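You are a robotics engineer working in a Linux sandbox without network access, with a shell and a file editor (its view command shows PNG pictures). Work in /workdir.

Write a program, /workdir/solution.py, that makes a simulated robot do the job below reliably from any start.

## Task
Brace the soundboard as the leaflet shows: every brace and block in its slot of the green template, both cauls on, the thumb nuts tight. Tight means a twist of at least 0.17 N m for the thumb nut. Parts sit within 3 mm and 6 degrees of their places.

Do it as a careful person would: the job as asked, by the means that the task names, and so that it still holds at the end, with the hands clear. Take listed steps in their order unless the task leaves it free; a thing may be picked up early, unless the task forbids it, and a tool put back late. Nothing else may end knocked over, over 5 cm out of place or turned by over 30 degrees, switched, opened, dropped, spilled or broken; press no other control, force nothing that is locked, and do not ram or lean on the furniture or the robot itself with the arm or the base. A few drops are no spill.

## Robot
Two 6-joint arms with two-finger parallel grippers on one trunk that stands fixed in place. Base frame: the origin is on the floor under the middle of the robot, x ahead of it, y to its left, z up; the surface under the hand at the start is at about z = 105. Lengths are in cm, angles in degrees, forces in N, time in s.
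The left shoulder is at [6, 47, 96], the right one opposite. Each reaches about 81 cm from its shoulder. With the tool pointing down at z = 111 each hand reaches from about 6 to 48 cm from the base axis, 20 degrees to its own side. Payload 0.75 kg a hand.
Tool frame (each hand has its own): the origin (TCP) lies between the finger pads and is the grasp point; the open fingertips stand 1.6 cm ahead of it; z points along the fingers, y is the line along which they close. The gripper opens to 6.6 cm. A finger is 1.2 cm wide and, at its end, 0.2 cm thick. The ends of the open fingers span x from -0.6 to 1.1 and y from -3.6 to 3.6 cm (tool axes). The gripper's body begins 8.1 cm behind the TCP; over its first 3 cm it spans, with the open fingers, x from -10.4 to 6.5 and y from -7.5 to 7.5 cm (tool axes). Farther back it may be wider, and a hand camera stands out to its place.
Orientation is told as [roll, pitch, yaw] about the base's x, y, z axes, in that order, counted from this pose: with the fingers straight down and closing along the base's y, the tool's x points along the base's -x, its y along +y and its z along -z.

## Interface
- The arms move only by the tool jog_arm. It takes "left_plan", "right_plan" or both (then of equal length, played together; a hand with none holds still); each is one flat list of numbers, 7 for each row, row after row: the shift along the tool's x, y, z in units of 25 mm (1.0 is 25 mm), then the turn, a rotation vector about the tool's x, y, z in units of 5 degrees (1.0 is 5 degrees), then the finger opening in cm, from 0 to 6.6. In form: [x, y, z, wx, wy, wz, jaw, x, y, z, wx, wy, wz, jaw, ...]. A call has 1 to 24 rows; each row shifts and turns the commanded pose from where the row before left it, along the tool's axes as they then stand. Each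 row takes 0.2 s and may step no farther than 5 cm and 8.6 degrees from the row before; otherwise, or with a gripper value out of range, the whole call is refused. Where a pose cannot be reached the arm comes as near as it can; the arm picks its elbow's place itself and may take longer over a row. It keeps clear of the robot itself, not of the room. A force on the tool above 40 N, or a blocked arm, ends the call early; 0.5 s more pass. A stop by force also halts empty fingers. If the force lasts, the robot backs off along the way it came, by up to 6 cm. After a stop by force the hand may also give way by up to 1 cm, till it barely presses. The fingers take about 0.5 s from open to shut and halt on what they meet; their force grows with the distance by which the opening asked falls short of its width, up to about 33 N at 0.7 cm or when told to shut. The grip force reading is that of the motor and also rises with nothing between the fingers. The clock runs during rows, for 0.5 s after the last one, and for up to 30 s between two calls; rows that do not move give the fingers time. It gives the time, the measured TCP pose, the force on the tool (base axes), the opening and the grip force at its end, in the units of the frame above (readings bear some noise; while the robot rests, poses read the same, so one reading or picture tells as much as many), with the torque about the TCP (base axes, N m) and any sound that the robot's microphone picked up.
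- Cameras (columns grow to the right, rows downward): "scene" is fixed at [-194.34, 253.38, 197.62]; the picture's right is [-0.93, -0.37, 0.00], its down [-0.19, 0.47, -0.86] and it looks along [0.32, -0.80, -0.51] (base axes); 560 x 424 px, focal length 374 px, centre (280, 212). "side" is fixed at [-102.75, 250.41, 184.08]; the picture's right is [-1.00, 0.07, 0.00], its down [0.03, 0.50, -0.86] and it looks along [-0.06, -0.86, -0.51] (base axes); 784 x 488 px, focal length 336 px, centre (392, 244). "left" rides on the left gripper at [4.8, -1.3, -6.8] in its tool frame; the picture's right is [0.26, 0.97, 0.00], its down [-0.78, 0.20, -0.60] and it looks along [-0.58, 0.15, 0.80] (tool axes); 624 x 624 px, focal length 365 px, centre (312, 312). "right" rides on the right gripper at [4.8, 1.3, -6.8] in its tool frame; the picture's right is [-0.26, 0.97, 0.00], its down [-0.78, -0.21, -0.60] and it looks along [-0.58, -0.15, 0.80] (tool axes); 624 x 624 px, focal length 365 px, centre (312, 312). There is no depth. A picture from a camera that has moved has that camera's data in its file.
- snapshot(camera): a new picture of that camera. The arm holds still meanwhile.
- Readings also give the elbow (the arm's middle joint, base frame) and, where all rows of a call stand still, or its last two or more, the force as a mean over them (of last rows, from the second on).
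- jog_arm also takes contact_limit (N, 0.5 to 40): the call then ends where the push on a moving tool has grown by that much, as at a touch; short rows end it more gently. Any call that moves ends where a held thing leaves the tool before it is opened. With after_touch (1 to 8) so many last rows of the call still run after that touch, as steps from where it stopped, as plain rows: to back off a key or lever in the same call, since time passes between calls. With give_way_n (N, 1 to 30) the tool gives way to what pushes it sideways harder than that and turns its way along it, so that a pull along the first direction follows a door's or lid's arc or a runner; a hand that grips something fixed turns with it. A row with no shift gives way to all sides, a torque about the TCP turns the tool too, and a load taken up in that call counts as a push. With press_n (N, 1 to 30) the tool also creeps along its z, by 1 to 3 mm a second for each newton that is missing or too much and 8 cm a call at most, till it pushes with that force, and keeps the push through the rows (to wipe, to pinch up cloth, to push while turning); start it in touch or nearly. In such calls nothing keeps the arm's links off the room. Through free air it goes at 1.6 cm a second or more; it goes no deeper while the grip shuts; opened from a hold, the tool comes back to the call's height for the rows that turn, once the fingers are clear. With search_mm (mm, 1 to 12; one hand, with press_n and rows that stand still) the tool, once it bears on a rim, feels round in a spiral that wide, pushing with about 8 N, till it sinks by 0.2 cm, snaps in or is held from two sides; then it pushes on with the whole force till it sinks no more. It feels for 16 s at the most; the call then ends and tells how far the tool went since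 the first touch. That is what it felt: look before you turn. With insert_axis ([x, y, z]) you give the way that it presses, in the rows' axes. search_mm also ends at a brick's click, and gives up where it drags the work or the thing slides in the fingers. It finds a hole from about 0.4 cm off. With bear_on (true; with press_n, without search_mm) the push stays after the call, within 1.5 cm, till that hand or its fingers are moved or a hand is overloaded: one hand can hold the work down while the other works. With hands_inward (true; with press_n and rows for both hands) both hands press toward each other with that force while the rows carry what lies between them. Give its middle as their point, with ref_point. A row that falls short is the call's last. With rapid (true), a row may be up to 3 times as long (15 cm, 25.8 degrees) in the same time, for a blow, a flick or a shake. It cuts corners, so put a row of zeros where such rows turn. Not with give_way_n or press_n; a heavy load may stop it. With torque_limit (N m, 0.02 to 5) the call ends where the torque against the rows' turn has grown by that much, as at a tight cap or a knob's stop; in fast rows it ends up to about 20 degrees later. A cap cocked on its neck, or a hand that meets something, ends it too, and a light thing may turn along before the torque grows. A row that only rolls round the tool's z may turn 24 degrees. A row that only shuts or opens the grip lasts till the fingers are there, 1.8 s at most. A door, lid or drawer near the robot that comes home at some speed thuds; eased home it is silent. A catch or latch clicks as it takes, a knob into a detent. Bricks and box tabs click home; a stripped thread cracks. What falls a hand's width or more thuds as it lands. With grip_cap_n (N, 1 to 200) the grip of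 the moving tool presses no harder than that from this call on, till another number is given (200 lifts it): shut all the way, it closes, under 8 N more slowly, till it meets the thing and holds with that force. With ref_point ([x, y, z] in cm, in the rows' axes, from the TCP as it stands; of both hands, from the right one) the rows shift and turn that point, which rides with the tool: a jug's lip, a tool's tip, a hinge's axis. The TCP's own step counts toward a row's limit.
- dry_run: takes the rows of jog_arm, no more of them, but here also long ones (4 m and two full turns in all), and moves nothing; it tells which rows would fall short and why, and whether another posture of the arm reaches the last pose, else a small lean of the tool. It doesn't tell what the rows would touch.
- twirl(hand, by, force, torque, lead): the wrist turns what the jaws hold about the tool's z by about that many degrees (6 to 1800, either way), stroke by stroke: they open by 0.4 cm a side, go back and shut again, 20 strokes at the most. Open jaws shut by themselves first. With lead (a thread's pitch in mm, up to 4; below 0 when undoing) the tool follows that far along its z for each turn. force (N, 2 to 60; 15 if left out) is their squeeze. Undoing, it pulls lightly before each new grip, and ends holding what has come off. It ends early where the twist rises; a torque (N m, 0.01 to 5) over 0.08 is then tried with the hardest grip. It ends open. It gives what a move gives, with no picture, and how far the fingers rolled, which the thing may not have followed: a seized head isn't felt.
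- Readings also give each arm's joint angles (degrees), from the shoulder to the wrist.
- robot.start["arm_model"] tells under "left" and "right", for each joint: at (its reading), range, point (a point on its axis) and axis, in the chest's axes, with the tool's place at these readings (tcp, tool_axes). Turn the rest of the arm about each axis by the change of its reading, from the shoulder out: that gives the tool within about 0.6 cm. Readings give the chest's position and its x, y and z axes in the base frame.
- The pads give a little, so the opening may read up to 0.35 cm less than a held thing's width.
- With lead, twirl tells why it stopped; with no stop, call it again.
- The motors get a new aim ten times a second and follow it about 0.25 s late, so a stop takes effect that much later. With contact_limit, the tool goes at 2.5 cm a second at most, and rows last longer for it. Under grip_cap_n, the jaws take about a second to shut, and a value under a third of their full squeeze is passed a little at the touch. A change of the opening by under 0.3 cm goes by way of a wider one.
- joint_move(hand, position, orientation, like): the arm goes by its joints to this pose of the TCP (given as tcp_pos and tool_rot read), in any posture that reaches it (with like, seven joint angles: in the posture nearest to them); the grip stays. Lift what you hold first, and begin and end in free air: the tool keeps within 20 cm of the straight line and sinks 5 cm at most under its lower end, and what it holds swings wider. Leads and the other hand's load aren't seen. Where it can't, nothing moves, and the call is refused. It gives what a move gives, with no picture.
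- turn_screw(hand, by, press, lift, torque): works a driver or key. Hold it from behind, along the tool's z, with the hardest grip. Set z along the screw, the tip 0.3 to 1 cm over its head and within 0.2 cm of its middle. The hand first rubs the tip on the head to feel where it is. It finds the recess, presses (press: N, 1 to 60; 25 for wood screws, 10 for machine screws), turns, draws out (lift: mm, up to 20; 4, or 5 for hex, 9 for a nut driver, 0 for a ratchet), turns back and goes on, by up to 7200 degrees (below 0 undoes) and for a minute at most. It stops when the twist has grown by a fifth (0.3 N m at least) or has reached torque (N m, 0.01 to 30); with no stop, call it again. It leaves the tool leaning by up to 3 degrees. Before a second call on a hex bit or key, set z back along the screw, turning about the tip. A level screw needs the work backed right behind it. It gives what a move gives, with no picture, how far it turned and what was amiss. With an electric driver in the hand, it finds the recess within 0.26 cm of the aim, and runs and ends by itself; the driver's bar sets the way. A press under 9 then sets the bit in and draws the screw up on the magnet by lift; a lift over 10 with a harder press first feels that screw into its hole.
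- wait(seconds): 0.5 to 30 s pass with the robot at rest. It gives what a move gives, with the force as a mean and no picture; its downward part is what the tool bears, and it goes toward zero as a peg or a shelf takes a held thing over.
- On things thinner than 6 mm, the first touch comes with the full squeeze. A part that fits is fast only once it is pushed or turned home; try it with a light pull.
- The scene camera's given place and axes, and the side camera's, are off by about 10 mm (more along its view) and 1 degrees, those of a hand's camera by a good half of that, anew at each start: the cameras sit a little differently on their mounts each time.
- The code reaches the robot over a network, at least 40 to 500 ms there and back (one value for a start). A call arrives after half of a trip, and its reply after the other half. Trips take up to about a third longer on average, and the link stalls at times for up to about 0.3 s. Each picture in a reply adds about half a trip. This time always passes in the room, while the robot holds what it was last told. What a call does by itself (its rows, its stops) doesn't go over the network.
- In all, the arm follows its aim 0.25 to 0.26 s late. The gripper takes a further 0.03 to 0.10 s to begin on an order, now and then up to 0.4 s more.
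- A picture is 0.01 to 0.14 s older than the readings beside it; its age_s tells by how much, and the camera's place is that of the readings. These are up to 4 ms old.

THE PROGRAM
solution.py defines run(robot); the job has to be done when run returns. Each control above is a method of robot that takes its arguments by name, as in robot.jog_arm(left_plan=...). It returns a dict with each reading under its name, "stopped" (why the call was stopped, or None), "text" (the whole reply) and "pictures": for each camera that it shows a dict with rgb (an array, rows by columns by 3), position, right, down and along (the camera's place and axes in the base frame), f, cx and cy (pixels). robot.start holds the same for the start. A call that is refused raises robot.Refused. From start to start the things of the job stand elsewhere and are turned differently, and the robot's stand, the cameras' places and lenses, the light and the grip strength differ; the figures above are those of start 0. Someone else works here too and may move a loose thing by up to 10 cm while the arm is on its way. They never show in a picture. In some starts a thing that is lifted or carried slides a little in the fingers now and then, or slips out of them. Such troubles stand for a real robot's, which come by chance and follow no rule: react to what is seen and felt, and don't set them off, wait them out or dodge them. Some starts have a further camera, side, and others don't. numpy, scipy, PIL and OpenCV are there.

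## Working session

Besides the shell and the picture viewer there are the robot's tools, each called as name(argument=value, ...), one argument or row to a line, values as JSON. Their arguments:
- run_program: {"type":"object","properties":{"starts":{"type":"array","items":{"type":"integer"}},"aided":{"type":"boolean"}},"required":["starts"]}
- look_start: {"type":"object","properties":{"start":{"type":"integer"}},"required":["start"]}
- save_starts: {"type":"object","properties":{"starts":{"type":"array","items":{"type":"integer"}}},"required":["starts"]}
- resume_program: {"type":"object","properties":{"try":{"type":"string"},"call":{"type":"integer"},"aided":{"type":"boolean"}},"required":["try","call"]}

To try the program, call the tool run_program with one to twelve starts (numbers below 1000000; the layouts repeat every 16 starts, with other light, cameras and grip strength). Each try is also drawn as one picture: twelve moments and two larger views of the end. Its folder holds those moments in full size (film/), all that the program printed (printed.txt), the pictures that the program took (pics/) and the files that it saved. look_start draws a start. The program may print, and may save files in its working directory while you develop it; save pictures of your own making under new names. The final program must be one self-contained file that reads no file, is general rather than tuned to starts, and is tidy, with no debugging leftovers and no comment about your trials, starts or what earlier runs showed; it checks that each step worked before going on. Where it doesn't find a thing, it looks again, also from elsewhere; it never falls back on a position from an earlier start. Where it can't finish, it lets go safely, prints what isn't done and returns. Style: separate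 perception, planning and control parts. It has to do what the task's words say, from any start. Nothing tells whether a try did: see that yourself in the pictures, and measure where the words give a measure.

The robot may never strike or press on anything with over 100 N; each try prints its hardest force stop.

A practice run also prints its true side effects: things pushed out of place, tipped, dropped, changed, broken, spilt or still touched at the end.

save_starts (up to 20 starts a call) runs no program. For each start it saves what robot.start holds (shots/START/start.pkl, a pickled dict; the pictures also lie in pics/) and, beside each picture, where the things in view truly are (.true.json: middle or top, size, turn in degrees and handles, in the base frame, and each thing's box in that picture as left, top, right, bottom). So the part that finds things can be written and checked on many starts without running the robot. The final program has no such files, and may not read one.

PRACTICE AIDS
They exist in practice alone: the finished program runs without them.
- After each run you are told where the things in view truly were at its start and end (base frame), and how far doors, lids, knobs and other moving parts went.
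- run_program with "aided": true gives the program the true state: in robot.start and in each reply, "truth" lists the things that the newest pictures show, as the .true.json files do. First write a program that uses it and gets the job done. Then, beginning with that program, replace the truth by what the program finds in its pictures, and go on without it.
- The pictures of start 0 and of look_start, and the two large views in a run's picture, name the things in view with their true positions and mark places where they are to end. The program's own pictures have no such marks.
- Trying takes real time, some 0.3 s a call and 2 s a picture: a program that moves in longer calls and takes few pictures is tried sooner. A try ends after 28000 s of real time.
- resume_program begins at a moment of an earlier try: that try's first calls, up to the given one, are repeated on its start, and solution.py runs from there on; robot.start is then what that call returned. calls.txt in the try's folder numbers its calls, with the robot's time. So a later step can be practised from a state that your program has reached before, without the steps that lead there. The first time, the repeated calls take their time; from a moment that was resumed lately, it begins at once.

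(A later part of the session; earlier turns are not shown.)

```bash
cd /workdir; cat src/e_planning.py
```

```text
# ======================================================================================
# Planning: grasps, viewpoints and routes
# ======================================================================================

HAND_SOLIDS = [box((-3.3, 3.6), (-7.5, 7.5), (-13, -8.1)), box((3.0, 6.5), (-3.3, 3.3), (-10.5, -6.6)),
               box((-10.4, -3), (-4, 4), (-14, -8.1)), box((-4, 4), (-4, 4), (-24, -13))]
LEAST_SPARE, WORKING_SPARE, STROKE_SPARE = 0.8, 1.1, 1.6
GOOD_STROKE = 11        # poses, 5 degrees apart
CARRY_COST = 3.0
NUT_GAP, NUT_OPENING = 2.38, 4.0
ARM_STIFFNESS = 7.0     # upward, in N for a cm
MARGIN_LOW, MARGIN_HIGH = np.array([5, 5, 3, 5, 5, 10]), np.array([5, 0.5, 5, 5, 4, 10])
WEDGE_SKIN = np.vstack([skin(FINGER_WEDGE, 0.45), skin(FINGER_ROOT, 1.5)])
BODY_SKIN = np.vstack([skin(s, 1.8) for s in HAND_SOLIDS])


def finger_skin(gap):
    return np.vstack([(WEDGE_SKIN + (0, gap / 2, 0)) * (1, s, 1) for s in (1, -1)])


def in_range(joints):
    return ((joints > JOINT_LOW + MARGIN_LOW) & (joints < JOINT_HIGH - MARGIN_HIGH)).all(axis=-1)


def spare_reach(calibration, side, tools):
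    """How much farther the wrist could reach at these poses; below zero where they are out of range."""
    joints, spare = calibration.joints_for(side, tools)
    return np.where(in_range(joints), spare, -1.0)


def hand_is_clear(relief, tool, gaps, margin=0.1):
    """Whether the fingers, at each of these openings, and the hand's body touch nothing."""
    return (all(relief.headroom(carry(tool, finger_skin(gap)), relief.close) > margin for gap in gaps)
            and relief.headroom(carry(tool, BODY_SKIN), relief.wide) > 0.3)


@dataclass(eq=False)
class Grasp:
    """The tool's pose in the part's frame before and after the fingers shut, and the part's width between them.

    The two differ where the hand comes in aslant, to reach farther, and the fingers turn the part square.
    """
    tool: np.ndarray
    held: np.ndarray
    width: float
    opening: float
    slant: float
    cost: float


def pinch(point, yaw, lean, roll=0.0):
    """The tool pose that puts the middle of the fingertips on a point."""
    tool = pose(rotation=rot(2, yaw) @ rot(0, roll)) @ tool_pose((0, 0, 0), 0, lean)
    return shifted(tool, np.asarray(point) - carry(tool, (PAD_X, 0, TIP_Z)))


def nut_pinch(yaw, lean):
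    return pose(rotation=rot(2, yaw)) @ pinch((0, 0, 1.05), 0, lean) @ pose((0, 0, 0.5))


def grasps_of(kind):
    length, width, height = kind.size
    if kind is NUT:
        return [Grasp(nut_pinch(yaw, lean), nut_pinch(yaw, lean), width, width + 1.2, 0, (lean / 30) ** 2)
                for yaw in range(0, 360, 15) for lean in range(0, 61, 5)]
    rolls = {"brace": (0, -12, 12, -22, 22, -30, 30, -36, 36), "block": (0, -12, 12, -22, 22), "caul": (0,)}[kind.family]
    if kind.family == "block":
        spots = [(0, foot, yaw) for foot in (2.6, 4.4) for yaw in (0, 90, 180, 270)]
        spots += [(u, 4.4, yaw) for u, yaw in ((-1.2, 0), (1.2, 180))]
    else:
        offsets = [u for u in np.arange(-9, 9.1, 1.5) if abs(u) <= 0.3 * length - 1 or not u]
        spots = [(u, 0.4 if kind is CAUL else 0.68, yaw) for u in offsets for yaw in (0, 180)
                 if not kind.notch or abs(u - kind.notch) > 1.9]
    first_touch = kind.notch if kind is UPPER_CROSS else 0
    grasps = []
    slants = [(roll, 0) for roll in rolls] + [(0, twist) for twist in (-12, 12, -22, 22) if kind.family == "block"]
    for (u, foot, yaw), lean, (roll, twist) in itertools.product(spots, range(-25, 76, 5), slants):
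        if lean > 55 + 4 * foot or (roll and (lean < 0 or lean % 10 or np.hypot(lean, roll) > 56)) or (twist and lean < 45):
            continue
        span = length if yaw % 180 else width
        point = (u, 0, foot + 0.49 * abs(np.sin(np.radians(lean))) + 0.004 * abs(roll))
        cost = ((lean / (30 if lean > 0 else 15)) ** 2 + ((u - first_touch) / 4) ** 2 + 0.7 * bool(yaw % 180) + 0.1 * foot
                + (2 + ((roll + twist) / 15) ** 2) * bool(roll + twist))
        opening = min(span + 1.2 + 0.07 * abs(twist), 6.6)
        grasps.append(Grasp(pinch(point, yaw + twist, lean, roll), pinch(point, yaw, lean), span, opening, roll + twist, cost))
    return grasps


GRASPS = {kind: grasps_of(kind) for kind in KINDS}
COLLAR_GRASPS = [Grasp(pinch((0, 0, 0.9), yaw, lean), None, 1.5, 3.2, 0, (lean / 30) ** 2)
                 for yaw in range(-90, 91, 15) for lean in range(0, 46, 5)]


def ways_to_lie(number):
    """The poses, in the board's frame, in which a part is right in this place."""
    kind, place = PLACES[number]
    return place @ pose(rotation=rot(2, np.arange(0, 360, 360 if kind.notch else 15 if kind is NUT else 180)))


def posture_costs(calibration, side, tools):
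    """How awkward it is to work at these poses; infinite where they are out of reach."""
    joints, spare = calibration.joints_for(side, tools)
    costs = 2.0 / np.maximum(spare, 0.1) + (joints[..., 5] / 150) ** 4 + (joints[..., 3] / 70) ** 2
    return np.where((spare > WORKING_SPARE) & in_range(joints), costs, np.inf)


def places_on_bench(scene, relief, kind):
    """Free places on the bench where a part can be set down to be taken anew."""
    low, high = scene.bench_limits()
    places = np.array(list(itertools.product(np.arange(low[0] + 6, 16, 6), np.arange(low[1] + 8, high[1] - 6, 6), [TABLE_Z],
                                             range(0, 360 if kind.notch else 180, 30))))
    poses = scene.home @ pose(places[:, :3], rot(2, places[:, 3]))
    points = carry_all(poses, PART_SKIN[kind])
    free = (relief.wide[grid_cells(points)].max(axis=1) < TABLE_Z + 0.1) & (scene.bare[grid_cells(points)].mean(axis=1) > 0.8)
    return poses[free & (carry_all(inverse(scene.home), points)[..., :2] > low + 3).all(axis=(1, 2))]


def places_on_template(scene, relief, kind):
    """Free places on the template, which both arms reach, where a part stands firmly."""
    places = np.array(list(itertools.product(np.arange(-12, 12.1, 1.5), np.arange(-18, 18.1, 1.5), [TEMPLATE_Z],
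                                             range(0, 360 if kind.notch else 180, 15))))
    local = pose(places[:, :3], rot(2, places[:, 3]))
    length, width, _ = kind.size
    feet = np.array([[(x * length * along, y * (width / 2 + out), 0) for along in np.linspace(0.2, 0.45, 6) for out in (-0.15, 0.2)]
                     for x, y in itertools.product((1, -1), repeat=2)])
    green = on_green(carry_all(local[:, None], feet)).reshape(len(local), 4, 6, 2).all(axis=3)
    poses = scene.board @ local[(green.mean(axis=2) > 0.4).all(axis=1)]
    poses = poses[relief.snug[grid_cells(carry_all(poses, PART_SKIN[kind]))].max(axis=1, initial=0) < TEMPLATE_Z + 0.1]
    return poses[np.random.default_rng(0).permutation(len(poses))[:200]]


@dataclass
class Carry:
    """One arm takes a part with this grasp and sets it down at this pose."""
    side: str
    grasp: Grasp
    goal: np.ndarray


def plan_carries(scene, part, goals, shunned=()):
    """The easiest series of up to three carries that brings a part to one of the goals, and its cost.

    The shunned grasps, pairs of side and grasp, are avoided for the first carry.
    """
    relief = scene.relief(part)
    direct = search_carries(scene, relief, part, goals, np.zeros((0, 4, 4)), shunned)
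    if direct[1] < 2 * CARRY_COST + 2:
        return direct
    rests = np.concatenate([places_on_bench(scene, relief, part.kind), places_on_template(scene, relief, part.kind)])
    return min(direct, search_carries(scene, relief, part, goals, rests, shunned), key=lambda plan: plan[1])


def search_carries(scene, relief, part, goals, rests, shunned):
    grasps = GRASPS[part.kind]
    nodes = np.concatenate([[part.pose], goals, rests])
    first_rest = 1 + len(goals)
    square = np.flatnonzero([not g.slant for g in grasps])
    tools, helds, own = (np.array([getattr(g, name) for g in grasps]) for name in ("tool", "held", "cost"))
    shapes, shape_of = np.unique(helds.round(6), axis=0, return_inverse=True)
    put = np.array([posture_costs(scene.calibration, side, nodes[:, None] @ shapes)[:, shape_of.ravel()] for side in SIDES])
    take = np.full_like(put, np.inf)
    take[:, first_rest:, square] = put[:, first_rest:, square]
    take[:, 0] = [posture_costs(scene.calibration, side, part.pose @ tools) for side in SIDES]
    take += own + CARRY_COST
    put[:, 0] = np.inf
    put[:, 1:first_rest] += np.where([bool(g.slant) for g in grasps], np.inf, 0)
    for side, grasp in shunned:
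        take[SIDES.index(side), 0, grasps.index(grasp)] += 3
    checked = set()
    for _ in range(300):
        cost, path = cheapest_path(take, put, first_rest)
        if path is None:
            break
        blocked = False
        for s, g, start, end in path:
            for table, node, tool in ((take, start, grasps[g].tool), (put, end, grasps[g].held)):
                if (id(table), node, g) not in checked:
                    checked.add((id(table), node, g))
                    if not hand_is_clear(relief, nodes[node] @ tool, (grasps[g].width + 0.4, grasps[g].opening)):
                        table[:, node, g], blocked = np.inf, True
        if not blocked:
            return [Carry(SIDES[s], grasps[g], nodes[end]) for s, g, _, end in path], cost
    return None, np.inf


def cheapest_path(take, put, first_rest):
    """From node 0 to a goal, given the costs (side, node, grasp) of taking and putting. Steps are (side, grasp, from, to)."""
    reached = np.r_[0.0, np.full(take.shape[1] - 1, np.inf)]
    layers, best = [], (np.inf, None)
    for _ in range(3):
        holding = take + reached[:, None]
        origin = holding.argmin(axis=1)
        total = put + holding.min(axis=1)[:, None]
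        total = np.moveaxis(total, 1, 0).reshape(len(reached), -1)
        layers.append((origin, total.argmin(axis=1)))
        reached = total.min(axis=1)
        node = 1 + reached[1:first_rest].argmin()
        if reached[node] < best[0]:
            best = reached[node], []
            for origin, choice in layers[::-1]:
                s, g = divmod(choice[node], take.shape[2])
                best[1].insert(0, (s, g, origin[s, g], node))
                node = origin[s, g]
        if best[0] < (len(layers) + 1) * (CARRY_COST + 0.5):
            break
    return best


def touch_way(top):
    """Poses and pushes, in a place's frame, that set a part down there from that height."""
    heights = np.r_[np.linspace(top, -0.1, 4), np.full(3, -0.1)]
    return pose(heights[:, None] * UP), np.array([0, 0, 0, 0, 1.5, 3.5, 3.5])[:, None] * -UP


def sway_way(ledge, top, along, across, twist, sink):
    """Poses and pushes that lower a part onto a ledge, swaying it along, across and round so that it finds its way in.

    They begin that far over the ledge. From the depth of sink on, the part is pushed instead of being aimed lower.
    """
    depth = np.r_[np.arange(-top, 0.4, 0.0225), 0.55, 0.6, 0.6]
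    rows = np.arange(1, len(depth) + 1)[:, None]
    swing = np.sin(2 * np.pi * rows / (9, 4, 6.5)) * np.clip((len(depth) - 2 - rows) / 4, 0, 1)
    down = ARM_STIFFNESS * np.maximum(depth - sink, 0)
    poses = pose(np.c_[swing[:, :2] * (along, across), ledge - np.minimum(depth, sink)], rot(2, twist * swing[:, 2]))
    return poses, np.c_[0.4 * np.minimum(down, 2)[:, None] * swing[:, :2], -down]


def circling_way(height, down, sideways, twist):
    """Poses and pushes that press a part down while pushing it round in circles, which eases it past friction."""
    beat = 2 * np.pi * np.arange(1, 17) / 8
    size = np.r_[0.3, 0.7, np.ones(11), 0.6, 0, 0]
    poses = pose(UP * height, rot(2, twist * size * np.cos(beat)))
    return poses, np.c_[sideways * size * np.cos(beat), sideways * size * np.sin(beat), np.full(16, -down)]


def plan_stroke(calibration, relief, side, seat, shift):
    """The widest clockwise sweep by which a hand can turn a nut once its seat is shifted so: tool poses, 5 degrees apart."""
    outward = seat + shift - shoulder(side)
    yaws = np.degrees(np.arctan2(outward[1], outward[0])) + np.arange(140, -141, -5)
    best = np.zeros((0, 4, 4))
    for lean in range(0, 56, 5):
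        tools = shifted(nut_pinch(yaws, lean), seat)
        joints, spare = calibration.joints_for(side, shifted(tools, shift + 0.5 * UP))
        good = (spare > STROKE_SPARE) & in_range(joints) & (joints[:, 4] > 22)
        good[good] = [hand_is_clear(relief, tool, (2.5, NUT_OPENING), 0.05) for tool in tools[good]]
        edges = np.flatnonzero(np.diff(np.r_[0, good, 0]))
        for first, last in zip(edges[::2], edges[1::2]):
            if last - first > 1.1 * len(best):
                best = tools[first:last]
    return best


def plan_handle(scene, shift):
    """The arm, the handle (board's frame), the grasp and the upward force that best slide the board so.

    The handle is a caul, before that a cross brace, and at first a stud's collar.
    A board that has turned is pushed off its middle, which turns it back.
    """
    placed = [p for p in scene.parts if p.placed]
    parts = [p for p in placed if p.kind is CAUL] or [p for p in placed if p.kind.notch]
    handles = [(inverse(scene.board) @ p.pose, p, [g for g in GRASPS[p.kind] if not g.slant]) for p in parts]
    handles += [(flat_pose(x, y, BOARD_Z, 0), None, COLLAR_GRASPS) for x, y in STUDS if not parts]
    askew = np.radians(yaw_of(inverse(scene.home) @ scene.board))
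    righting = -askew * (FOOT_X ** 2 + FOOT_Y ** 2) / max(np.linalg.norm(shift), 8)
    options = []
    for (handle, part, grasps), side in itertools.product(handles, SIDES):
        relief, tools = scene.relief(part), scene.board @ handle @ np.array([g.tool for g in grasps])
        lever = np.cross(tools[:, :3, 3] - scene.board[:3, 3], unit(shift))[:, 2]
        rock = 1.5 * unit((tools[:, :3, 3] - shoulder(side)) * (1, 1, 0))
        costs = sum(posture_costs(scene.calibration, side, shifted(tools, share * shift + rock)) for share in (0, 1.05))
        costs += np.abs(lever - righting) / 2 + [g.cost for g in grasps]
        if part is None:
            costs[np.abs(tools[:, :3, 1] @ unit(shift)) < 0.8] = np.inf
        clear = (n for n in np.argsort(costs)[:40]
                 if np.isfinite(costs[n]) and hand_is_clear(relief, tools[n], (grasps[n].width + 0.8, grasps[n].opening)))
        lift = -2.0 if part and part.kind.notch else 3.0
        options += [(costs[n], side, handle, grasps[n], lift) for n in itertools.islice(clear, 1)]
    return min(options, key=lambda option: option[0])[1:] if options else None


def best_stroke(scene, nut, board):
    """The arm that turns a nut by the widest stroke, with the board at this pose, and that stroke."""
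    seat = PLACES[nut][1][:3, 3]
    shift = board[:3, 3] - scene.board[:3, 3]
    relief = scene.relief(next((p for p in scene.parts if p.slot == nut), None))
    strokes = {side: plan_stroke(scene.calibration, relief, side, carry(scene.board, seat), shift) for side in SIDES}
    return max(strokes.items(), key=lambda item: len(item[1]))


def ease_at(scene, number, board):
    """How well an arm can work at a place with the board at this pose; from 1 up, well enough."""
    kind = PLACES[number][0]
    if kind is NUT:
        return len(best_stroke(scene, number, board)[1]) / GOOD_STROKE
    tools = board @ ways_to_lie(number)[:, None] @ np.array([g.held for g in GRASPS[kind] if not g.slant and tilt_of(g.held) > 129])
    return max(spare_reach(scene.calibration, side, tools).max() for side in SIDES) / (WORKING_SPARE + 0.3)


def plan_berth(scene, number):
    """The point to which the board has to be slid sideways for an arm to work at a place; None if it can stay."""
    best = ease_at(scene, number, scene.board), None
    if best[0] >= 1:
        return None
    low, high = scene.bench_limits()
    berths = []
    for distance in np.r_[-60:0:3, 3:61:3]:
        board = shifted(scene.board, distance * scene.home[:3, 1])
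        sideways = carry(inverse(scene.home) @ board, BOARD_SOLID.corners)[:, 1]
        if sideways.min() > low[1] + 3 and sideways.max() < high[1] - 1:
            berths.append((abs(distance) + 12 * len(scene.obstacles(board[:3, 3])), board))
    for _, board in sorted(berths, key=lambda berth: berth[0]):
        best = max(best, (ease_at(scene, number, board), board[:3, 3]), key=lambda option: option[0])
        if best[0] > 1.2:
            break
    return best[1]


def arm_solids(calibration, side, joints):
    """An arm's hand and links, coarsely."""
    tool = calibration.tool(side, joints)
    elbow, wrist, _ = arm_chain(side, joints)
    cube = box((-4.5, 4.5), (-4.5, 4.5), (-4.5, 4.5)).corners
    return ([s.moved(tool) for s in HAND_SOLIDS + [box((-2, 3.6), (-6, 6), (-8.1, 1.6))]]
            + [Solid(np.vstack([cube + a, cube + b])) for a, b in ((elbow, wrist), (shoulder(side), elbow))])


def within_reach(calibration, side, tools):
    """The poses, each drawn in towards the shoulder and kept within the joints' ranges."""
    tools = np.array(tools)
    for _ in range(4):
        lack = np.maximum(LEAST_SPARE + 0.3 - calibration.joints_for(side, tools)[1], 0)
        inward = unit((shoulder(side) - tools[..., :3, 3] + HAND * tools[..., :3, 2]) * (1, 1, 0))
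        tools = shifted(tools, inward * lack[..., None])
    return calibration.tool(side, np.clip(calibration.joints_for(side, tools)[0], JOINT_LOW + MARGIN_LOW + 0.1, JOINT_HIGH - MARGIN_HIGH - 0.1))


def straight(a, b, shift=3.0, angle=6.0):
    """Poses along the straight way from a to b, without a."""
    step = difference(a, b)
    count = int(max(1, np.ceil(np.linalg.norm(step[:3]) / shift), np.ceil(np.linalg.norm(step[3:]) / angle)))
    return blend(a, b, np.arange(1, count + 1) / count)


def plan_route(calibration, side, start, goal, points, relief, others):
    """Poses that take the tool up, across as low as is safe, and down to the goal; None if no way is clear.

    The points (tool axes) are those of the hand and of what it holds.
    """
    for lift in (0, 2, 4, 6, 9, 13, 18, 24):
        level = min(start[2, 3], goal[2, 3]) + lift
        ends = [shifted(t, UP * max(0, level - t[2, 3])) for t in (start, goal)]
        ends = [e if e[2, 3] == t[2, 3] else within_reach(calibration, side, e) for e, t in zip(ends, (start, goal))]
        joints = [calibration.joints_for(side, t)[0] for t in ends]
        share = np.linspace(0, 1, 61)
        across = calibration.tool(side, joints[0] + share[:, None] * (joints[1] - joints[0]))
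        floor = ends[0][2, 3] + share * (ends[1][2, 3] - ends[0][2, 3])
        across[1:-1] = within_reach(calibration, side, shifted(across, UP * (floor - across[:, 2, 3])[:, None]))[1:-1]
        swept = carry_all(across, points)
        if relief.headroom(swept, relief.roomy).min() < 1.2 or spare_reach(calibration, side, across[1:]).min() < 0:
            continue
        if any(solid.clearance(swept[::3, ::4]).min() < 2.0 for solid in others):
            continue
        steps = difference(across[:-1], across[1:])
        effort = np.maximum(np.linalg.norm(steps[:, :3], axis=1) / 3.6, np.linalg.norm(steps[:, 3:], axis=1) / 6.8)
        effort = np.concatenate([[0], np.cumsum(effort)])
        picks = np.searchsorted(effort, np.linspace(0, effort[-1] - 1e-9, int(effort[-1]) + 2)[1:])
        rise = list(straight(start, ends[0])) if ends[0][2, 3] > start[2, 3] else []
        fall = list(straight(ends[1], goal)) if ends[1][2, 3] > goal[2, 3] else []
        return rise + list(across[np.unique(np.r_[picks, 60])]) + fall
    return None


def plan_looks(scene, side, points, near, distance, relief, others, slant=0.0, sides=()):
    """Tool poses from which the open hand's camera shows the points well, the best first.

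    Wanted are a pose close to the given one, about that distance, a view about that far from the vertical,
    and, where directions are given, a view from well to one of those sides.
    """
    calibration = scene.calibration
    mount = calibration.mount(side)
    eye, middle = mount[:3, 3], points.mean(axis=0)
    heading = yaw_of(near @ pose(rotation=TOOL_DOWN))
    options = np.array(list(itertools.product(range(-90, 91, 15), range(-20, 41, 10), (8, 20, 32), (1, 1.3, 1.7, 2.2, 3))))
    yaw, lean, ahead, farther = options.T
    aim = unit(np.c_[-np.sin(np.radians(ahead)), -eye[1] / 12 + 0 * ahead, np.cos(np.radians(ahead))])
    tools = tool_pose(middle, heading + yaw, lean)
    tools = tools @ pose(-eye - aim * (distance * farther)[:, None])
    cameras = tools @ mount
    local = carry_all(inverse(cameras), points)
    seen = (np.abs(local[..., :2]) < 0.8 * local[..., 2:]).all(axis=-1)
    in_tool = carry_all(inverse(tools), points)
    for finger in finger_solids(6.6) + finger_solids(6.6, FINGER_ROOT):
        seen &= ~finger.hides(eye, in_tool, 0.4)
    travel = difference(near, tools)
    steepness = np.degrees(np.arccos(unit(cameras[:, :3, 3] - middle)[:, 2]))
    costs = (12 * (1 - seen.mean(axis=1)) + 2 * np.log(farther) + ((steepness - slant) / 40) ** 2
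             + np.linalg.norm(travel[:, :3], axis=1) / 40 + np.linalg.norm(travel[:, 3:], axis=1) / 60)
    if len(sides):
        costs += 10 * np.maximum(0.55 - (unit(cameras[:, :3, 3] - middle) @ np.transpose(sides)).max(axis=1), 0)
    costs[spare_reach(calibration, side, tools) < LEAST_SPARE + 0.3] = np.inf
    hand = np.vstack([BODY_SKIN, finger_skin(6.6)[::5]])
    blockers = [s for s in scene.solids() + others + [BOARD_SOLID.moved(scene.board)] if s.clearance(points).min() > 0.05]
    ranked = []
    for n in np.argsort(costs)[:120]:
        swept = carry(tools[n], hand)
        if np.isinf(costs[n]) or len(ranked) == 12:
            break
        if relief.headroom(swept, relief.wide) > 1.5 and all(s.clearance(swept).min() > 3 for s in others):
            hidden = np.any([s.hides(cameras[n, :3, 3], points) for s in blockers], axis=0).mean() if blockers else 0
            ranked.append((costs[n] + 10 * hidden, n))
    return [tools[n] for _, n in sorted(ranked)]
```

```bash
cd /workdir; cat src/d_scene.py
```

```text
# --- What is where ---------------------------------------------------------------------------------

HALF_TURN = flat_pose(0, 0, 0, 180)
LEAFLET_X = 17.8
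TEMPLATE_RIM = np.c_[template_outline()[0], np.zeros(len(template_outline()[0]))]
STRAY_RING = cylinder(11, 0, 1, facets=12).corners[::2]
GRID, GRID_ORIGIN, GRID_SHAPE = 0.2, np.array([0.0, -90.0]), (600, 900)


def grid_cells(points):
    """Row and column of points in the maps of the bench."""
    cells = ((points[..., :2] - GRID_ORIGIN) / GRID).astype(int)
    return np.clip(cells[..., 0], 0, GRID_SHAPE[0] - 1), np.clip(cells[..., 1], 0, GRID_SHAPE[1] - 1)


def paint(grid, points, value):
    """Sets the cells within the hull of the points."""
    corners = np.round(((points[:, 1::-1] - GRID_ORIGIN[::-1]) / GRID - 0.5) * 8).astype(np.int32)
    cv2.fillConvexPoly(grid, cv2.convexHull(corners), float(value), shift=3)


def grown(grid, margin):
    return cv2.dilate(grid, cv2.getStructuringElement(cv2.MORPH_ELLIPSE, (2 * round(margin / GRID) + 1,) * 2))


class Scene:
    """All that the pictures have shown so far."""

    def __init__(self):
        self.calibration = Calibration()
        self.home, self.at_home = None, True
        self.counts = dict.fromkeys(itertools.product(SIDES, ("board", "fingers")), 0)
        self.parts, self.glimpses = [], []
        self.tint_samples = {side: np.zeros((0, 3)) for side in SIDES}
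        self.bare = np.zeros(GRID_SHAPE, np.uint8)

    @property
    def board(self):
        return self.calibration.board()

    def locate(self, view):
        view.locate(self.calibration.camera(view.side, view.joints), self.calibration.mount(view.side))

    def solids(self, without=None):
        return [p.solid for p in self.parts if p is not without]

    def studs(self):
        return [s.moved(self.board) for s in STUD_SOLIDS]

    def learn_fingers(self, view):
        sighting = sight_fingers(view, self.calibration.mount(view.side), not self.counts[view.side, "fingers"])
        if sighting:
            self.counts[view.side, "fingers"] += 1
            self.calibration.add(sighting)
            self.locate(view)
        return bool(sighting)

    def learn_board(self, view, solids=()):
        """Uses the template's edges, where the picture shows them, to refine the calibration."""
        calibration = self.calibration
        if self.home is None:
            guess = spot_board(view)
            if guess is None:
                return False
            calibration.board_guess = guess
        solids, filled = self.solids() + list(solids), [p.slot for p in self.parts if p.placed]
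        for slack in ((0, 0), (1.5, 3.0)):
            doubt = calibration.camera_doubt(view.side, view.joints, *slack)
            rough = np.sqrt(np.diag(doubt)).max() > 0.5
            sighting = sight_board(view, self.board, solids, filled, np.linalg.inv(doubt), rough)
            if sighting:
                break
        say('  board', sighting and f6(difference(inverse(self.board) @ view.camera, sighting.camera)), sighting and 'rough' * int(rough))
        if not sighting:
            return False
        if not self.at_home and calibration.is_surprising(sighting):
            say('  SURPRISE')
            self.loosen_board(1.0, 2.0)
        self.counts[view.side, "board"] += 1
        before = self.board
        calibration.add(sighting)
        self.board_moved(before)
        self.locate(view)
        return True

    def board_moved(self, before):
        """Takes along what lies on the board."""
        self.home = self.board if self.home is None or self.at_home else self.home
        for part in self.parts:
            if part.pose[2, 3] > BOARD_Z - 0.5:
                part.pose = self.board @ inverse(before) @ part.pose

    def loosen_board(self, shift, angle, guess=None):
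        before, self.at_home = self.board, False
        self.calibration.loosen_board(shift, angle, guess)
        self.board_moved(before)

    def learn_tint(self, view):
        self.tint_samples[view.side] = np.vstack([self.tint_samples[view.side], bench_samples(view)[::3]])

    def colouring(self, view):
        return Colouring(view, bench_tint(self.tint_samples[view.side]), [BOARD_SOLID.moved(self.board)])

    def learn_parts(self, view):
        """Notes the loose parts in a picture, and forgets those that are gone. Gives the ones seen."""
        colouring = self.colouring(view)
        self.mark_bare(view, colouring.bare)
        for part in [p for p in self.parts if p.on_bench]:
            area = view.silhouette(part.solid) & ~colouring.hidden
            if view.sees(part.solid.corners).mean() > 0.4 and area.sum() > 60 and colouring.bare[area].mean() > 0.8:
                self.parts.remove(part)
        parts, glimpses = spot_parts(colouring)
        self.glimpses += glimpses
        return [self.merge(found) for found in parts if found.distance < 62]

    def track(self, view, part):
        """Refines the pose of a part that is known to a few millimetres. Tells whether the picture shows it there."""
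        kind, others = part.kind, self.solids(part)
        span = min(6.0, np.degrees(0.8 / kind.size[0]))
        freedoms = FLAT[:2] if kind is NUT else FLAT
        found = search_part(kind, part.pose, view, freedoms, (0.4, 0.4, span)[:len(freedoms)], others)
        fit = fit_part(kind, found, [view], others, freedoms, (0.15, 0.3, 0, 0, 0, span))
        say('  track', fit and (f6(difference(part.pose, fit.pose)[[0, 1, 5]]), f6(fit.errors[[0, 1, 5]]), '%.2f' % fit.agreement))
        if not fit or fit.agreement < 0.45:
            return False
        part.pose = nudged(part.pose, believed_step(kind, part.pose, fit, view))
        return True

    def track_nut(self, view, nut):
        """Refines the place of a nut on its stud; along the line of sight it is kept near its height."""
        found = search_part(NUT, nut.pose, view, (0, 1, 2), (0.5, 0.5, 0.4))
        fit = fit_part(NUT, found, [view], (), (0, 1, 2), (0.3,) * 6)
        say('  tracknut', fit and (f6(fit.pose[:3, 3] - nut.pose[:3, 3]), '%.2f' % fit.agreement))
        if not fit or fit.agreement < 0.45:
            return False
        step, sight = fit.pose[:3, 3] - nut.pose[:3, 3], unit(fit.pose[:3, 3] - view.camera[:3, 3])
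        weighted = sight * (1, 1, 4)
        nut.pose = shifted(nut.pose, step - sight * (weighted @ step) / (weighted @ sight))
        return True

    def misfit_in_place(self, views, part):
        """How far from home the pictures show a placed part's worst end; infinite where they don't show it well."""
        kind, length, sunk = part.kind, part.kind.size[0], part.slot < len(SLOTS)
        others = self.solids(part) + self.studs() * (kind is not NUT)
        swing, play = np.degrees(1 / length), 0.04 if kind.family != "caul" else 0.08
        found = search_part(kind, part.pose, views[0], (0, 2, 4), (0.2, 0.5, 0.4 * swing), others, sunk)
        fit = fit_part(kind, found, views, others, range(6), (0.15, play, 0.3, 0.7, 0.6 * swing, 2 * play * swing), sunk=sunk)
        if not fit:
            return np.inf
        step = np.abs(difference(part.pose, fit.pose))
        rise, doubt = (x[2] + x[4] / swing / 2 for x in (step, fit.errors))
        say('  inplace', len(views), f6(difference(part.pose, fit.pose)), 'rise %.2f doubt %.2f a %.2f' % (rise, doubt, fit.agreement))
        return max(rise, step[:2].max() - 0.15) if fit.agreement > 0.55 and doubt < 0.3 else np.inf

    def merge(self, found):
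        """Enters a part that a picture shows, as a new one or as a better measure of a known one. Gives the entry."""
        touched = [p for p in self.parts if p.on_bench and (p.overlaps(found) or np.linalg.norm(p.centre - found.centre) < 1.4)]
        for part in touched:
            piece = part.kind.size[0] > found.kind.size[0] and part.solid.clearance(found.core).max() < 0.3
            if piece and found.distance > 0.8 * part.distance:
                return None
        twin = next((p for p in touched if np.linalg.norm(p.centre - found.centre) < 1.4), None)
        self.parts = [p for p in self.parts if p is twin or p not in touched] + [found] * (twin is None)
        if twin is None:
            return found
        same = twin.kind is found.kind
        if same:
            if twin.pose[:3, 0] @ found.pose[:3, 0] < 0:
                found.pose, found.notch_votes = found.pose @ HALF_TURN, -found.notch_votes
            twin.notch_votes += found.notch_votes
        if found.distance < max(twin.distance, 30):
            twin.kind, twin.pose, twin.distance = found.kind, found.pose, found.distance
            twin.notch_votes = twin.notch_votes if same else found.notch_votes
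        return twin

    def mark_bare(self, view, bare):
        rows, columns = np.mgrid[2:GRID_SHAPE[0]:5, 2:GRID_SHAPE[1]:5]
        ground = np.dstack([GRID_ORIGIN[0] + GRID * (rows + 0.5), GRID_ORIGIN[1] + GRID * (columns + 0.5), rows * 0 + TABLE_Z])
        pixels = view.project(ground)
        seen = view.in_frame(pixels) & (np.linalg.norm(ground - view.camera[:3, 3], axis=2) < 65)
        seen &= sample(cv2.erode(bare.astype(np.uint8), np.ones((5, 5))), pixels) > 0
        self.bare |= cv2.resize(seen.astype(np.uint8), GRID_SHAPE[::-1], interpolation=cv2.INTER_NEAREST)

    def bench_limits(self):
        """The least and greatest x and y of the bench, in the frame that the board had at first."""
        cells = np.argwhere(cv2.erode(self.bare, np.ones((11, 11)))[::5, ::5])
        if len(cells) < 500:
            return np.array([-20.0, -60.0]), np.array([36.0, 60.0])
        points = carry(inverse(self.home), np.c_[GRID_ORIGIN + 5 * GRID * cells, np.zeros(len(cells))])[:, :2]
        return np.percentile(points, 0.2, axis=0) - 1, np.percentile(points, 99.8, axis=0) + 1

    def unexplained(self):
        """Patches of the bench that no known thing covers: first where something was glimpsed, then where nothing was seen."""
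        low, high = self.bench_limits()
        bench = np.zeros(GRID_SHAPE, np.float32)
        paint(bench, carry(self.home, box((low[0], high[0] - 2), (low[1], high[1]), (0, 1)).corners), 1)
        free = (bench > 0) & (self.relief().wide < TABLE_Z + 0.1)
        glimpses = [g for g in self.glimpses if free[grid_cells(g)].mean() > 0.6 and self.bare[grid_cells(g)].mean() < 0.7]
        unknown = free & (self.bare == 0) & (cv2.erode(bench, np.ones((21, 21))) > 0)
        count, labels = cv2.connectedComponents(cv2.morphologyEx(unknown.astype(np.uint8), cv2.MORPH_OPEN, np.ones((5, 5))))
        patches = sorted((np.argwhere(labels == n) for n in range(1, count)), key=len, reverse=True)
        return (sorted(glimpses, key=lambda g: -np.ptp(g, axis=0).max())
                + [np.c_[GRID_ORIGIN + GRID * cells, np.full(len(cells), TABLE_Z)] for cells in patches])

    def in_the_way(self, goal, points):
        """Which sets of points (..., n, 3) the board would come too near, were it slid to this point."""
        here = BOARD_SOLID.moved(self.board)
        swept = Solid(np.vstack([here.corners, here.corners + goal - self.board[:3, 3]]))
        return swept.clearance(points).min(axis=-1) < np.minimum(2.2, here.clearance(points).min(axis=-1) - 0.4)

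    def obstacles(self, goal):
        return [p for p in self.parts if p.on_bench and self.in_the_way(goal, carry(p.pose, PART_SKIN[p.kind]))]

    def missing(self):
        """The kinds of which fewer are known than the job needs."""
        return [kind for kind in KINDS if sum(p.kind is kind for p in self.parts) < kind.count]

    def surplus(self):
        """The loose parts of kinds of which too many are known, those seen least well first."""
        parts = [p for p in self.parts if p.on_bench and sum(q.kind is p.kind for q in self.parts) > p.kind.count]
        return sorted(parts, key=lambda p: -p.distance)

    def relief(self, without=None):
        """The height of everything on and round the bench."""
        low, high = self.bench_limits()
        fixed = [(box((-60, 60), (low[1] - 40, low[1] - 1), (0, 1)).corners, 106),
                 (box((-60, 60), (high[1] + 12, high[1] + 40), (0, 1)).corners, 106),
                 (box((high[0] + 1, 70), (-99, 99), (0, 1)).corners, 200)]
        fixed += [(box((LEAFLET_X + 0.3 * (z - TABLE_Z), 38), (-22, 21), (0, 1)).corners, z + 1) for z in range(80, 107)]
        tops = [(carry(self.home, corners), z) for corners, z in fixed]
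        tops += [(carry(self.board, BOARD_SOLID.corners), BOARD_Z), (carry(self.board, TEMPLATE_RIM), TEMPLATE_Z)]
        tops += [(s.corners, s.corners[:, 2].max()) for s in self.solids(without) + self.studs()]
        heights, strays = np.full((2, *GRID_SHAPE), TABLE_Z, np.float32)
        for corners, z in sorted(tops, key=lambda top: top[1]):
            paint(heights, corners, z)
        for part in sorted((p for p in self.parts if p is not without and p.on_bench), key=lambda p: p.kind.size[2]):
            paint(strays, (part.solid.corners[:, None] + STRAY_RING).reshape(-1, 3), part.solid.corners[:, 2].max())
        return Relief(heights, strays)


class Relief:
    """A height map, widened by three margins and also by how far loose things may have been moved."""

    def __init__(self, heights, strays):
        self.close, self.snug, self.wide = (grown(heights, margin) for margin in (0.2, 0.6, 1.2))
        self.roomy = np.maximum(self.wide, strays)

    def headroom(self, points, level):
        """The least height of a set of points (..., n, 3) above one of the maps."""
        return (points[..., 2] - level[grid_cells(points)]).min(axis=-1)
```

```bash
cd /workdir; cat src/c_parts.py
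```

```text
# --- The parts ---------------------------------------------------------------------------------

FLAT = (0, 1, 5)
CAUL_HOLE_RADIUS, NUT_HOLE_RADIUS = 0.4, 0.32
NOTCH_HALF = 0.48
BEVEL = 0.1     # by so much the wooden parts' top edges show lower than their tops


@dataclass(eq=False)
class Part:
    kind: Kind
    pose: np.ndarray
    distance: float = np.inf        # from how far its pose was measured
    notch_votes: float = 0.0        # above zero where the notch is seen on the side that the pose says
    slot: int = None                # the number of the place that it has been put in
    turned: float = 0.0             # how far a nut has been screwed on
    tight: bool = False

    @property
    def placed(self):
        return self.slot is not None

    @property
    def on_bench(self):
        return self.pose[2, 3] < BOARD_Z - 0.5

    @property
    def solid(self):
        return self.kind.solid.moved(self.pose)

    @property
    def centre(self):
        return carry(self.pose, (0, 0, self.kind.size[2] / 2))

    @property
    def core(self):
        """Points along the part's axis, well inside it."""
        half = self.kind.size[0] / 2 - 0.7
        return carry(self.pose, np.linspace((-half, 0, 0.5), (half, 0, 0.5), int(5 * half) + 2))

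    def overlaps(self, other_part):
        return min(self.solid.clearance(other_part.core).min(), other_part.solid.clearance(self.core).min()) < -0.05


def part_lines(kind):
    """A part's edges: both ends, the normals of the faces that meet there, and the rise of the face above a foot edge."""
    length, width, height = kind.size
    lines = []

    def circle(x, radius, z):
        spokes = np.array([(np.cos(a), np.sin(a), 0) for a in np.linspace(0, 2 * np.pi, 33 if radius > 1 else 17)])
        for a, b in zip(spokes, spokes[1:]):
            face = UP if z == height else unit(a + b)
            lines.append(((x, 0, z) + radius * a, (x, 0, z) + radius * b, face, face, height - z))

    if kind.family == "nut":
        circle(0, 1.16, height)
        circle(0, 1.22, 0.55)
        circle(0, NUT_HOLE_RADIUS, height)
        return [np.array(x, float) for x in zip(*lines)]
    profile = np.array(kind.profile) - (0, BEVEL)
    for s in (1, -1):
        y, side, end = s * width / 2, (0, s, 0), (s, 0, 0)
        for (x0, z0), (x1, z1) in zip(profile, profile[1:]):
            lines.append(((x0, y, z0), (x1, y, z1), unit(np.array([z0 - z1, 0, x1 - x0])), side, 0))
        x, z = s * length / 2, profile[0, 1]
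        lines.append(((x, -width / 2, z), (x, width / 2, z), UP, end, 0))
        lines.append(((-length / 2, y, 0), (length / 2, y, 0), side, side, z))
        lines.append(((x, -width / 2, 0), (x, width / 2, 0), end, end, z))
        if kind.family == "block":
            lines += [((x, t * width / 2, 0), (x, t * width / 2, z), end, (0, t, 0), 0) for t in (1, -1)]
        if kind.family == "caul":
            circle(s * STUDS[1][0], CAUL_HOLE_RADIUS, height)
    return [np.array(x, float) for x in zip(*lines)]


PART_LINES = {kind: part_lines(kind) for kind in KINDS}


def part_edges(view, kind, at, solids=(), reach=2.0, sunk=False):
    """Points (in the part's frame) on the edges that the view shows, their normals in the picture, and their lines."""
    a, b, first, second, rise = PART_LINES[kind]
    sight = unit(carry(inverse(at), view.camera[:3, 3]) - (a + b) / 2)
    facing = np.maximum((sight * first).sum(axis=1), (sight * second).sum(axis=1)) > 0.05
    size = np.linalg.norm(b - a, axis=1)
    counts = np.where(size < 0.6, 1, np.maximum(size / 0.25, 5).astype(int)) * facing
    line = np.repeat(np.arange(len(a)), counts)
    share = np.concatenate([0.06 + 0.88 * (np.arange(n) + 0.5) / max(n, 1) for n in counts])
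    points = a[line] + share[:, None] * (b - a)[line]
    world = carry(at, points)
    pixels = view.project(world)
    along = view.project(carry(at, points + 0.01 * (b - a)[line])) - pixels
    normals = unit(np.c_[-along[:, 1], along[:, 0]])
    face = np.abs(((view.project(world + rise[line, None] * at[:3, 2]) - pixels) * normals).sum(axis=1))
    use = ((rise[line] == 0) | (face > 2 * reach + 2)) & (np.linalg.norm(along, axis=1) > 0.004)
    if sunk:
        use &= points[:, 2] > TEMPLATE_Z - FLOOR_Z + 0.1
    if kind.notch:
        use &= np.abs(np.abs(points[:, 0]) - kind.notch) > NOTCH_HALF + 0.2
    use[use] = view.sees(world[use], solids)
    return points[use], normals[use], line[use]


@dataclass
class Fit:
    """A part's pose as fitted to pictures, its standard errors (own axes) and the share of its edges that were found."""
    pose: np.ndarray
    errors: np.ndarray
    agreement: float


def stepped(at, freedoms, values):
    step = np.zeros(np.shape(values)[:-1] + (6,))
    step[..., list(freedoms)] = values
    return nudged(at, step)


def fit_part(kind, guess, views, solids=(), freedoms=FLAT, spread=(0.5, 0.5, 0.5, 5, 5, 5), reaches=(4, 2.5, 2), sunk=False):
    """Moves a part that is already within a few pixels onto the edges in the pictures."""
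    prior = prior_of(np.array(spread)[list(freedoms)])
    values = np.zeros(len(freedoms))
    for reach in reaches:
        now = stepped(guess, freedoms, values)
        matches, tried = [], 0
        for view in views:
            points, normals, _ = part_edges(view, kind, now, solids, reach, sunk)
            if len(points):
                found, strength = find_steps(view.colours, view.project(carry(now, points)), normals, reach)
                matches.append((view, *(x[strength > 5] for x in (points, normals, found))))
                tried += len(points)
        if sum(len(m[1]) for m in matches) < 8:
            return None

        def misfit(x):
            at = stepped(guess, freedoms, x)
            return np.concatenate([((v.project(carry(at, p)) - f) * n).sum(axis=1) for v, p, n, f in matches])

        values, information, left = robust_fit(misfit, values, max(0.6, reach / 4), prior, 3)
    errors = np.zeros(6)
    errors[list(freedoms)] = np.sqrt(np.diag(np.linalg.inv(information / 4 + prior)))
    return Fit(stepped(guess, freedoms, values), errors, (np.abs(left) < 1.2).sum() / tried)


def believed_step(kind, guess, fit, view):
    """The step from a guess to a fit. Along the part it is cut down where an error of height would look the same."""
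    step = difference(guess, fit.pose)
    ends = np.array([(s * kind.size[0] / 2, 0, kind.profile[0][1]) for s in (1, -1)])
    sight = (ends - carry(inverse(guess), view.camera[:3, 3]))[view.in_frame(view.project(carry(guess, ends)))]
    slope = np.abs(sight[:, 0] / sight[:, 2]).min(initial=9) * (kind is not NUT)
    step[0] /= 1 + (slope / 1.1) ** 2 + (fit.errors[0] / 0.07) ** 2
    return step


def search_part(kind, guess, view, freedoms, extents, solids=(), sunk=False):
    """The pose, within so much of the guess, whose edges the picture shows most clearly."""
    grid = np.array(list(itertools.product(np.linspace(-1, 1, 9), repeat=len(freedoms))))
    for shrink, blur in ((1.0, 2.5), (0.3, 1.2)):
        points, normals, _ = part_edges(view, kind, guess, solids, 2.0, sunk)
        if len(points) < 8:
            break
        poses = stepped(guess, freedoms, grid * extents * shrink)
        columns, rows = np.moveaxis(np.clip(view.project(carry_all(poses, points)), 0, view.size - 1).astype(int), -1, 0)
        down, right = np.gradient(cv2.GaussianBlur(view.colours, (0, 0), blur), axis=(0, 1))
        strength = blur * np.linalg.norm(right[rows, columns] * normals[:, :1] + down[rows, columns] * normals[:, 1:], axis=-1)
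        score = np.tanh(strength * (view.near_finger[rows, columns] == 0) / 14).mean(axis=1)
        guess = poses[(score * (1 - 0.03 * shrink * (grid ** 2).sum(axis=1))).argmax()]
    return guess


def notch_vote(view, kind, at, solids=()):
    """How much more clearly the notch shows on the side that the pose says than on the other."""
    eye = carry(inverse(at), view.camera[:3, 3])
    contrast = []
    for x in (kind.notch, -kind.notch):
        along = x + np.arange(-2.0, 2.01, 0.1)
        if kind is LOWER_CROSS:
            points = np.c_[along, np.zeros(len(along)), np.full(len(along), kind.size[2])]
        else:
            points = np.c_[along, np.full(len(along), np.sign(eye[1]) * kind.size[1] / 2), np.full(len(along), 0.45)]
            sight = eye - points[len(points) // 2]
            if abs(sight[1]) * view.focal / (sight @ sight) < 1.5:
                return 0.0
        if not view.sees(carry(at, points), solids).all():
            return 0.0
        colours = np.log(sample(view.colours, view.project(carry(at, points))) + 10)
        inner = np.abs(along - x) < 0.75
        spread = np.linalg.norm(colours - np.median(colours[~inner], axis=0), axis=1)
        contrast.append(np.percentile(spread[inner], 75) - np.percentile(spread[~inner], 60))
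    return float(np.clip((contrast[0] - contrast[1]) / 0.2, -1, 1))


def tints(view):
    """Red and blue against green, and the brightness, as logarithms."""
    r, g, b = (np.log(c + 4) for c in view.channels(0.8))
    return np.dstack([r - g, b - g, g])


def bench_samples(view):
    """The tints of pixels that may be the bench."""
    t = tints(view)[::6, ::6].reshape(-1, 3)
    return t[(t[:, 0] > 0.05) & (t[:, 1] < -0.28) & (t[:, 2] > 3.8)]


def bench_tint(samples):
    """The commonest of the tints."""
    centre = np.median(samples, axis=0)
    for width in (0.15, 0.08, 0.05):
        centre = np.median(samples[np.abs(samples[:, 1] - centre[1]) < width], axis=0)
    return centre


class Colouring:
    """A picture sorted by colour, measured against the bench's."""

    def __init__(self, view, bench, solids):
        red, blue, light = np.moveaxis(tints(view) - bench, 2, 0)
        self.view, self.blue, self.light = view, blue, light
        self.hidden = view.finger_mask(0.2)
        for solid in solids:
            self.hidden |= view.silhouette(solid)
        self.bare = (np.abs(blue) < 0.09) & (np.abs(red) < 0.12) & (light > -0.9) & ~self.hidden
        level = np.median(light[self.bare]) if self.bare.any() else 0.0
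        self.light -= level
        on_bench = np.zeros(red.shape, np.uint8)
        area = cv2.morphologyEx(self.bare.astype(np.uint8), cv2.MORPH_OPEN, np.ones((7, 7)))
        if area.any():
            cv2.fillConvexPoly(on_bench, cv2.convexHull(cv2.findNonZero(area)), 1)
        wood = ((blue > 0.1) | (self.light < -0.85)) & (red > np.where(self.light > 0.2, -0.45, -0.25))
        self.covered = self.hidden.copy()
        self.hidden |= cv2.erode(on_bench, np.ones((7, 7))) == 0
        self.red = cv2.morphologyEx((wood & (red > 0.045) & (self.light > -1.0) | (red > 0.13)).astype(np.uint8),
                                    cv2.MORPH_OPEN, np.ones((5, 5))) > 0
        rest = ((wood | (blue < -0.12)) & ~(cv2.dilate(self.red.astype(np.uint8), np.ones((5, 5))) > 0)).astype(np.uint8)
        inland = cv2.erode(on_bench, np.ones((41, 41))) > 0
        broad = cv2.morphologyEx(cv2.morphologyEx(rest, cv2.MORPH_CLOSE, np.ones((3, 3))) & ~self.hidden, cv2.MORPH_OPEN, np.ones((9, 9)))
        self.rest = np.where(inland, rest, broad) > 0

    def blobs(self):
        """Each patch that may be a part, whether it has the blocks' red, and whether all of its length shows."""
        for mask, red in ((self.red, True), (self.rest, False)):
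            cover = (self.covered | (self.red & (not red))).astype(np.uint8)
            cover = cv2.dilate(cover, np.ones((9, 9)), borderValue=1)
            mask = cv2.morphologyEx((mask & ~self.hidden).astype(np.uint8), cv2.MORPH_OPEN, np.ones((3, 3)))
            count, labels, stats, _ = cv2.connectedComponentsWithStats(cv2.morphologyEx(mask, cv2.MORPH_CLOSE, np.ones((3, 3))))
            for n in range(1, count):
                if 60 < stats[n, cv2.CC_STAT_AREA] < 90000:
                    pixels = np.argwhere(labels == n)
                    spread = pixels - pixels.mean(axis=0)
                    along = spread @ np.linalg.eigh(spread.T @ spread)[1][:, 1]
                    cut = cover[tuple(pixels.T)] > 0
                    at_end = (along < along.min() + 5) | (along > along.max() - 5) | red
                    yield labels == n, red, (cut & at_end).sum() < 3 + 0.02 * len(pixels) * red and cut.mean() < 0.3


def blob_guesses(colouring, blob, red, floor):
    """The kinds and poses that a patch's size and colour allow."""
    view = colouring.view
    pixels = cv2.findNonZero(blob.astype(np.uint8))[:, 0] + 0.5

    def footprint(height):
        (x, y), (a, b), yaw = cv2.minAreaRect(view.on_plane(pixels, floor + height)[:, :2].astype(np.float32))
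        return x, y, max(a, b), min(a, b), yaw + (90 if b > a else 0)

    if red:
        x, y, length, _, _ = footprint(3.0)
        if 3.5 < length < 22:
            return [(kind, flat_pose(x, y, floor, yaw)) for kind in (NECK_BLOCK, TAIL_BLOCK) for yaw in range(0, 180, 30)]
        return []
    x, y, length, width, yaw = footprint(0.7)
    bright = np.percentile(colouring.light[blob], 85) > 0.12
    brassy = (colouring.blue[blob] < -0.12).mean()
    kinds = [k for k in KINDS if k.family == ("brace" if bright else "caul") and -1.2 < length - k.size[0] < 2.5 and brassy < 0.2]
    if 2 < width and length < 6 and (bright or brassy > 0.2):
        kinds.append(NUT)
    return [(kind, flat_pose(x, y, floor, yaw)) for kind in kinds]


def fit_blob(colouring, blob, kind, guess):
    """Lays a part's outline on a patch's. Gives the pose and the share of their areas that they have in common."""
    view = colouring.view
    image = cv2.GaussianBlur(blob.astype(np.float32) * 100, (0, 0), 1.2)
    scale = view.focal / np.linalg.norm(guess[:3, 3] - view.camera[:3, 3])
    values = np.zeros(3)
    for reach in (1.2, 0.8, 0.5, 0.3) if kind.family == "block" else (0.7, 0.35):
        now = stepped(guess, FLAT, values)
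        points, normals = outline_points(view, kind.solid.moved(now).corners, 4)
        pixels = view.project(points)
        found, strength = find_steps(image, pixels, normals, max(2.0, reach * scale))
        use = (strength > 8) & (sample(colouring.hidden.view(np.uint8), found + 3 * normals) == 0)
        if use.sum() < 6:
            return guess, 0.0
        points, normals, found = carry(inverse(now), points[use]), normals[use], found[use]
        values = robust_fit(lambda x: ((view.project(carry(stepped(guess, FLAT, x), points)) - found) * normals).sum(axis=1),
                            values, max(1.0, reach * scale / 2), prior_of(2, 2, 40), 2)[0]
    at = stepped(guess, FLAT, values)
    shown = view.silhouette(kind.solid.moved(at)) & ~colouring.hidden
    return at, (shown & blob).sum() / (shown | blob).sum()


def spot_parts(colouring, floor=TABLE_Z):
    """The loose parts that a picture shows from end to end, and where on the bench it shows other patches."""
    view, parts, glimpses = colouring.view, [], []
    for blob, red, whole in colouring.blobs():
        guesses = blob_guesses(colouring, blob, red, floor) if whole else []
        tries = [(*fit_blob(colouring, blob, kind, guess), kind) for kind, guess in guesses]
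        at, overlap, kind = max(tries, key=lambda t: t[1], default=(None, 0, None))
        fit = overlap > 0.68 and fit_part(kind, at, [view])
        if fit and fit.agreement > 0.58:
            vote = notch_vote(view, kind, fit.pose) if kind.notch else 0.0
            parts.append(Part(kind, fit.pose, np.linalg.norm(at[:3, 3] - view.camera[:3, 3]), vote))
        else:
            core = cv2.morphologyEx(blob.astype(np.uint8), cv2.MORPH_OPEN, np.ones((5, 5)))
            glimpses.append(view.on_plane(np.argwhere(core)[::10, ::-1], floor + (3.0 if red else 0.7)))
    return parts, [g for g in glimpses if len(g) > 10]
```

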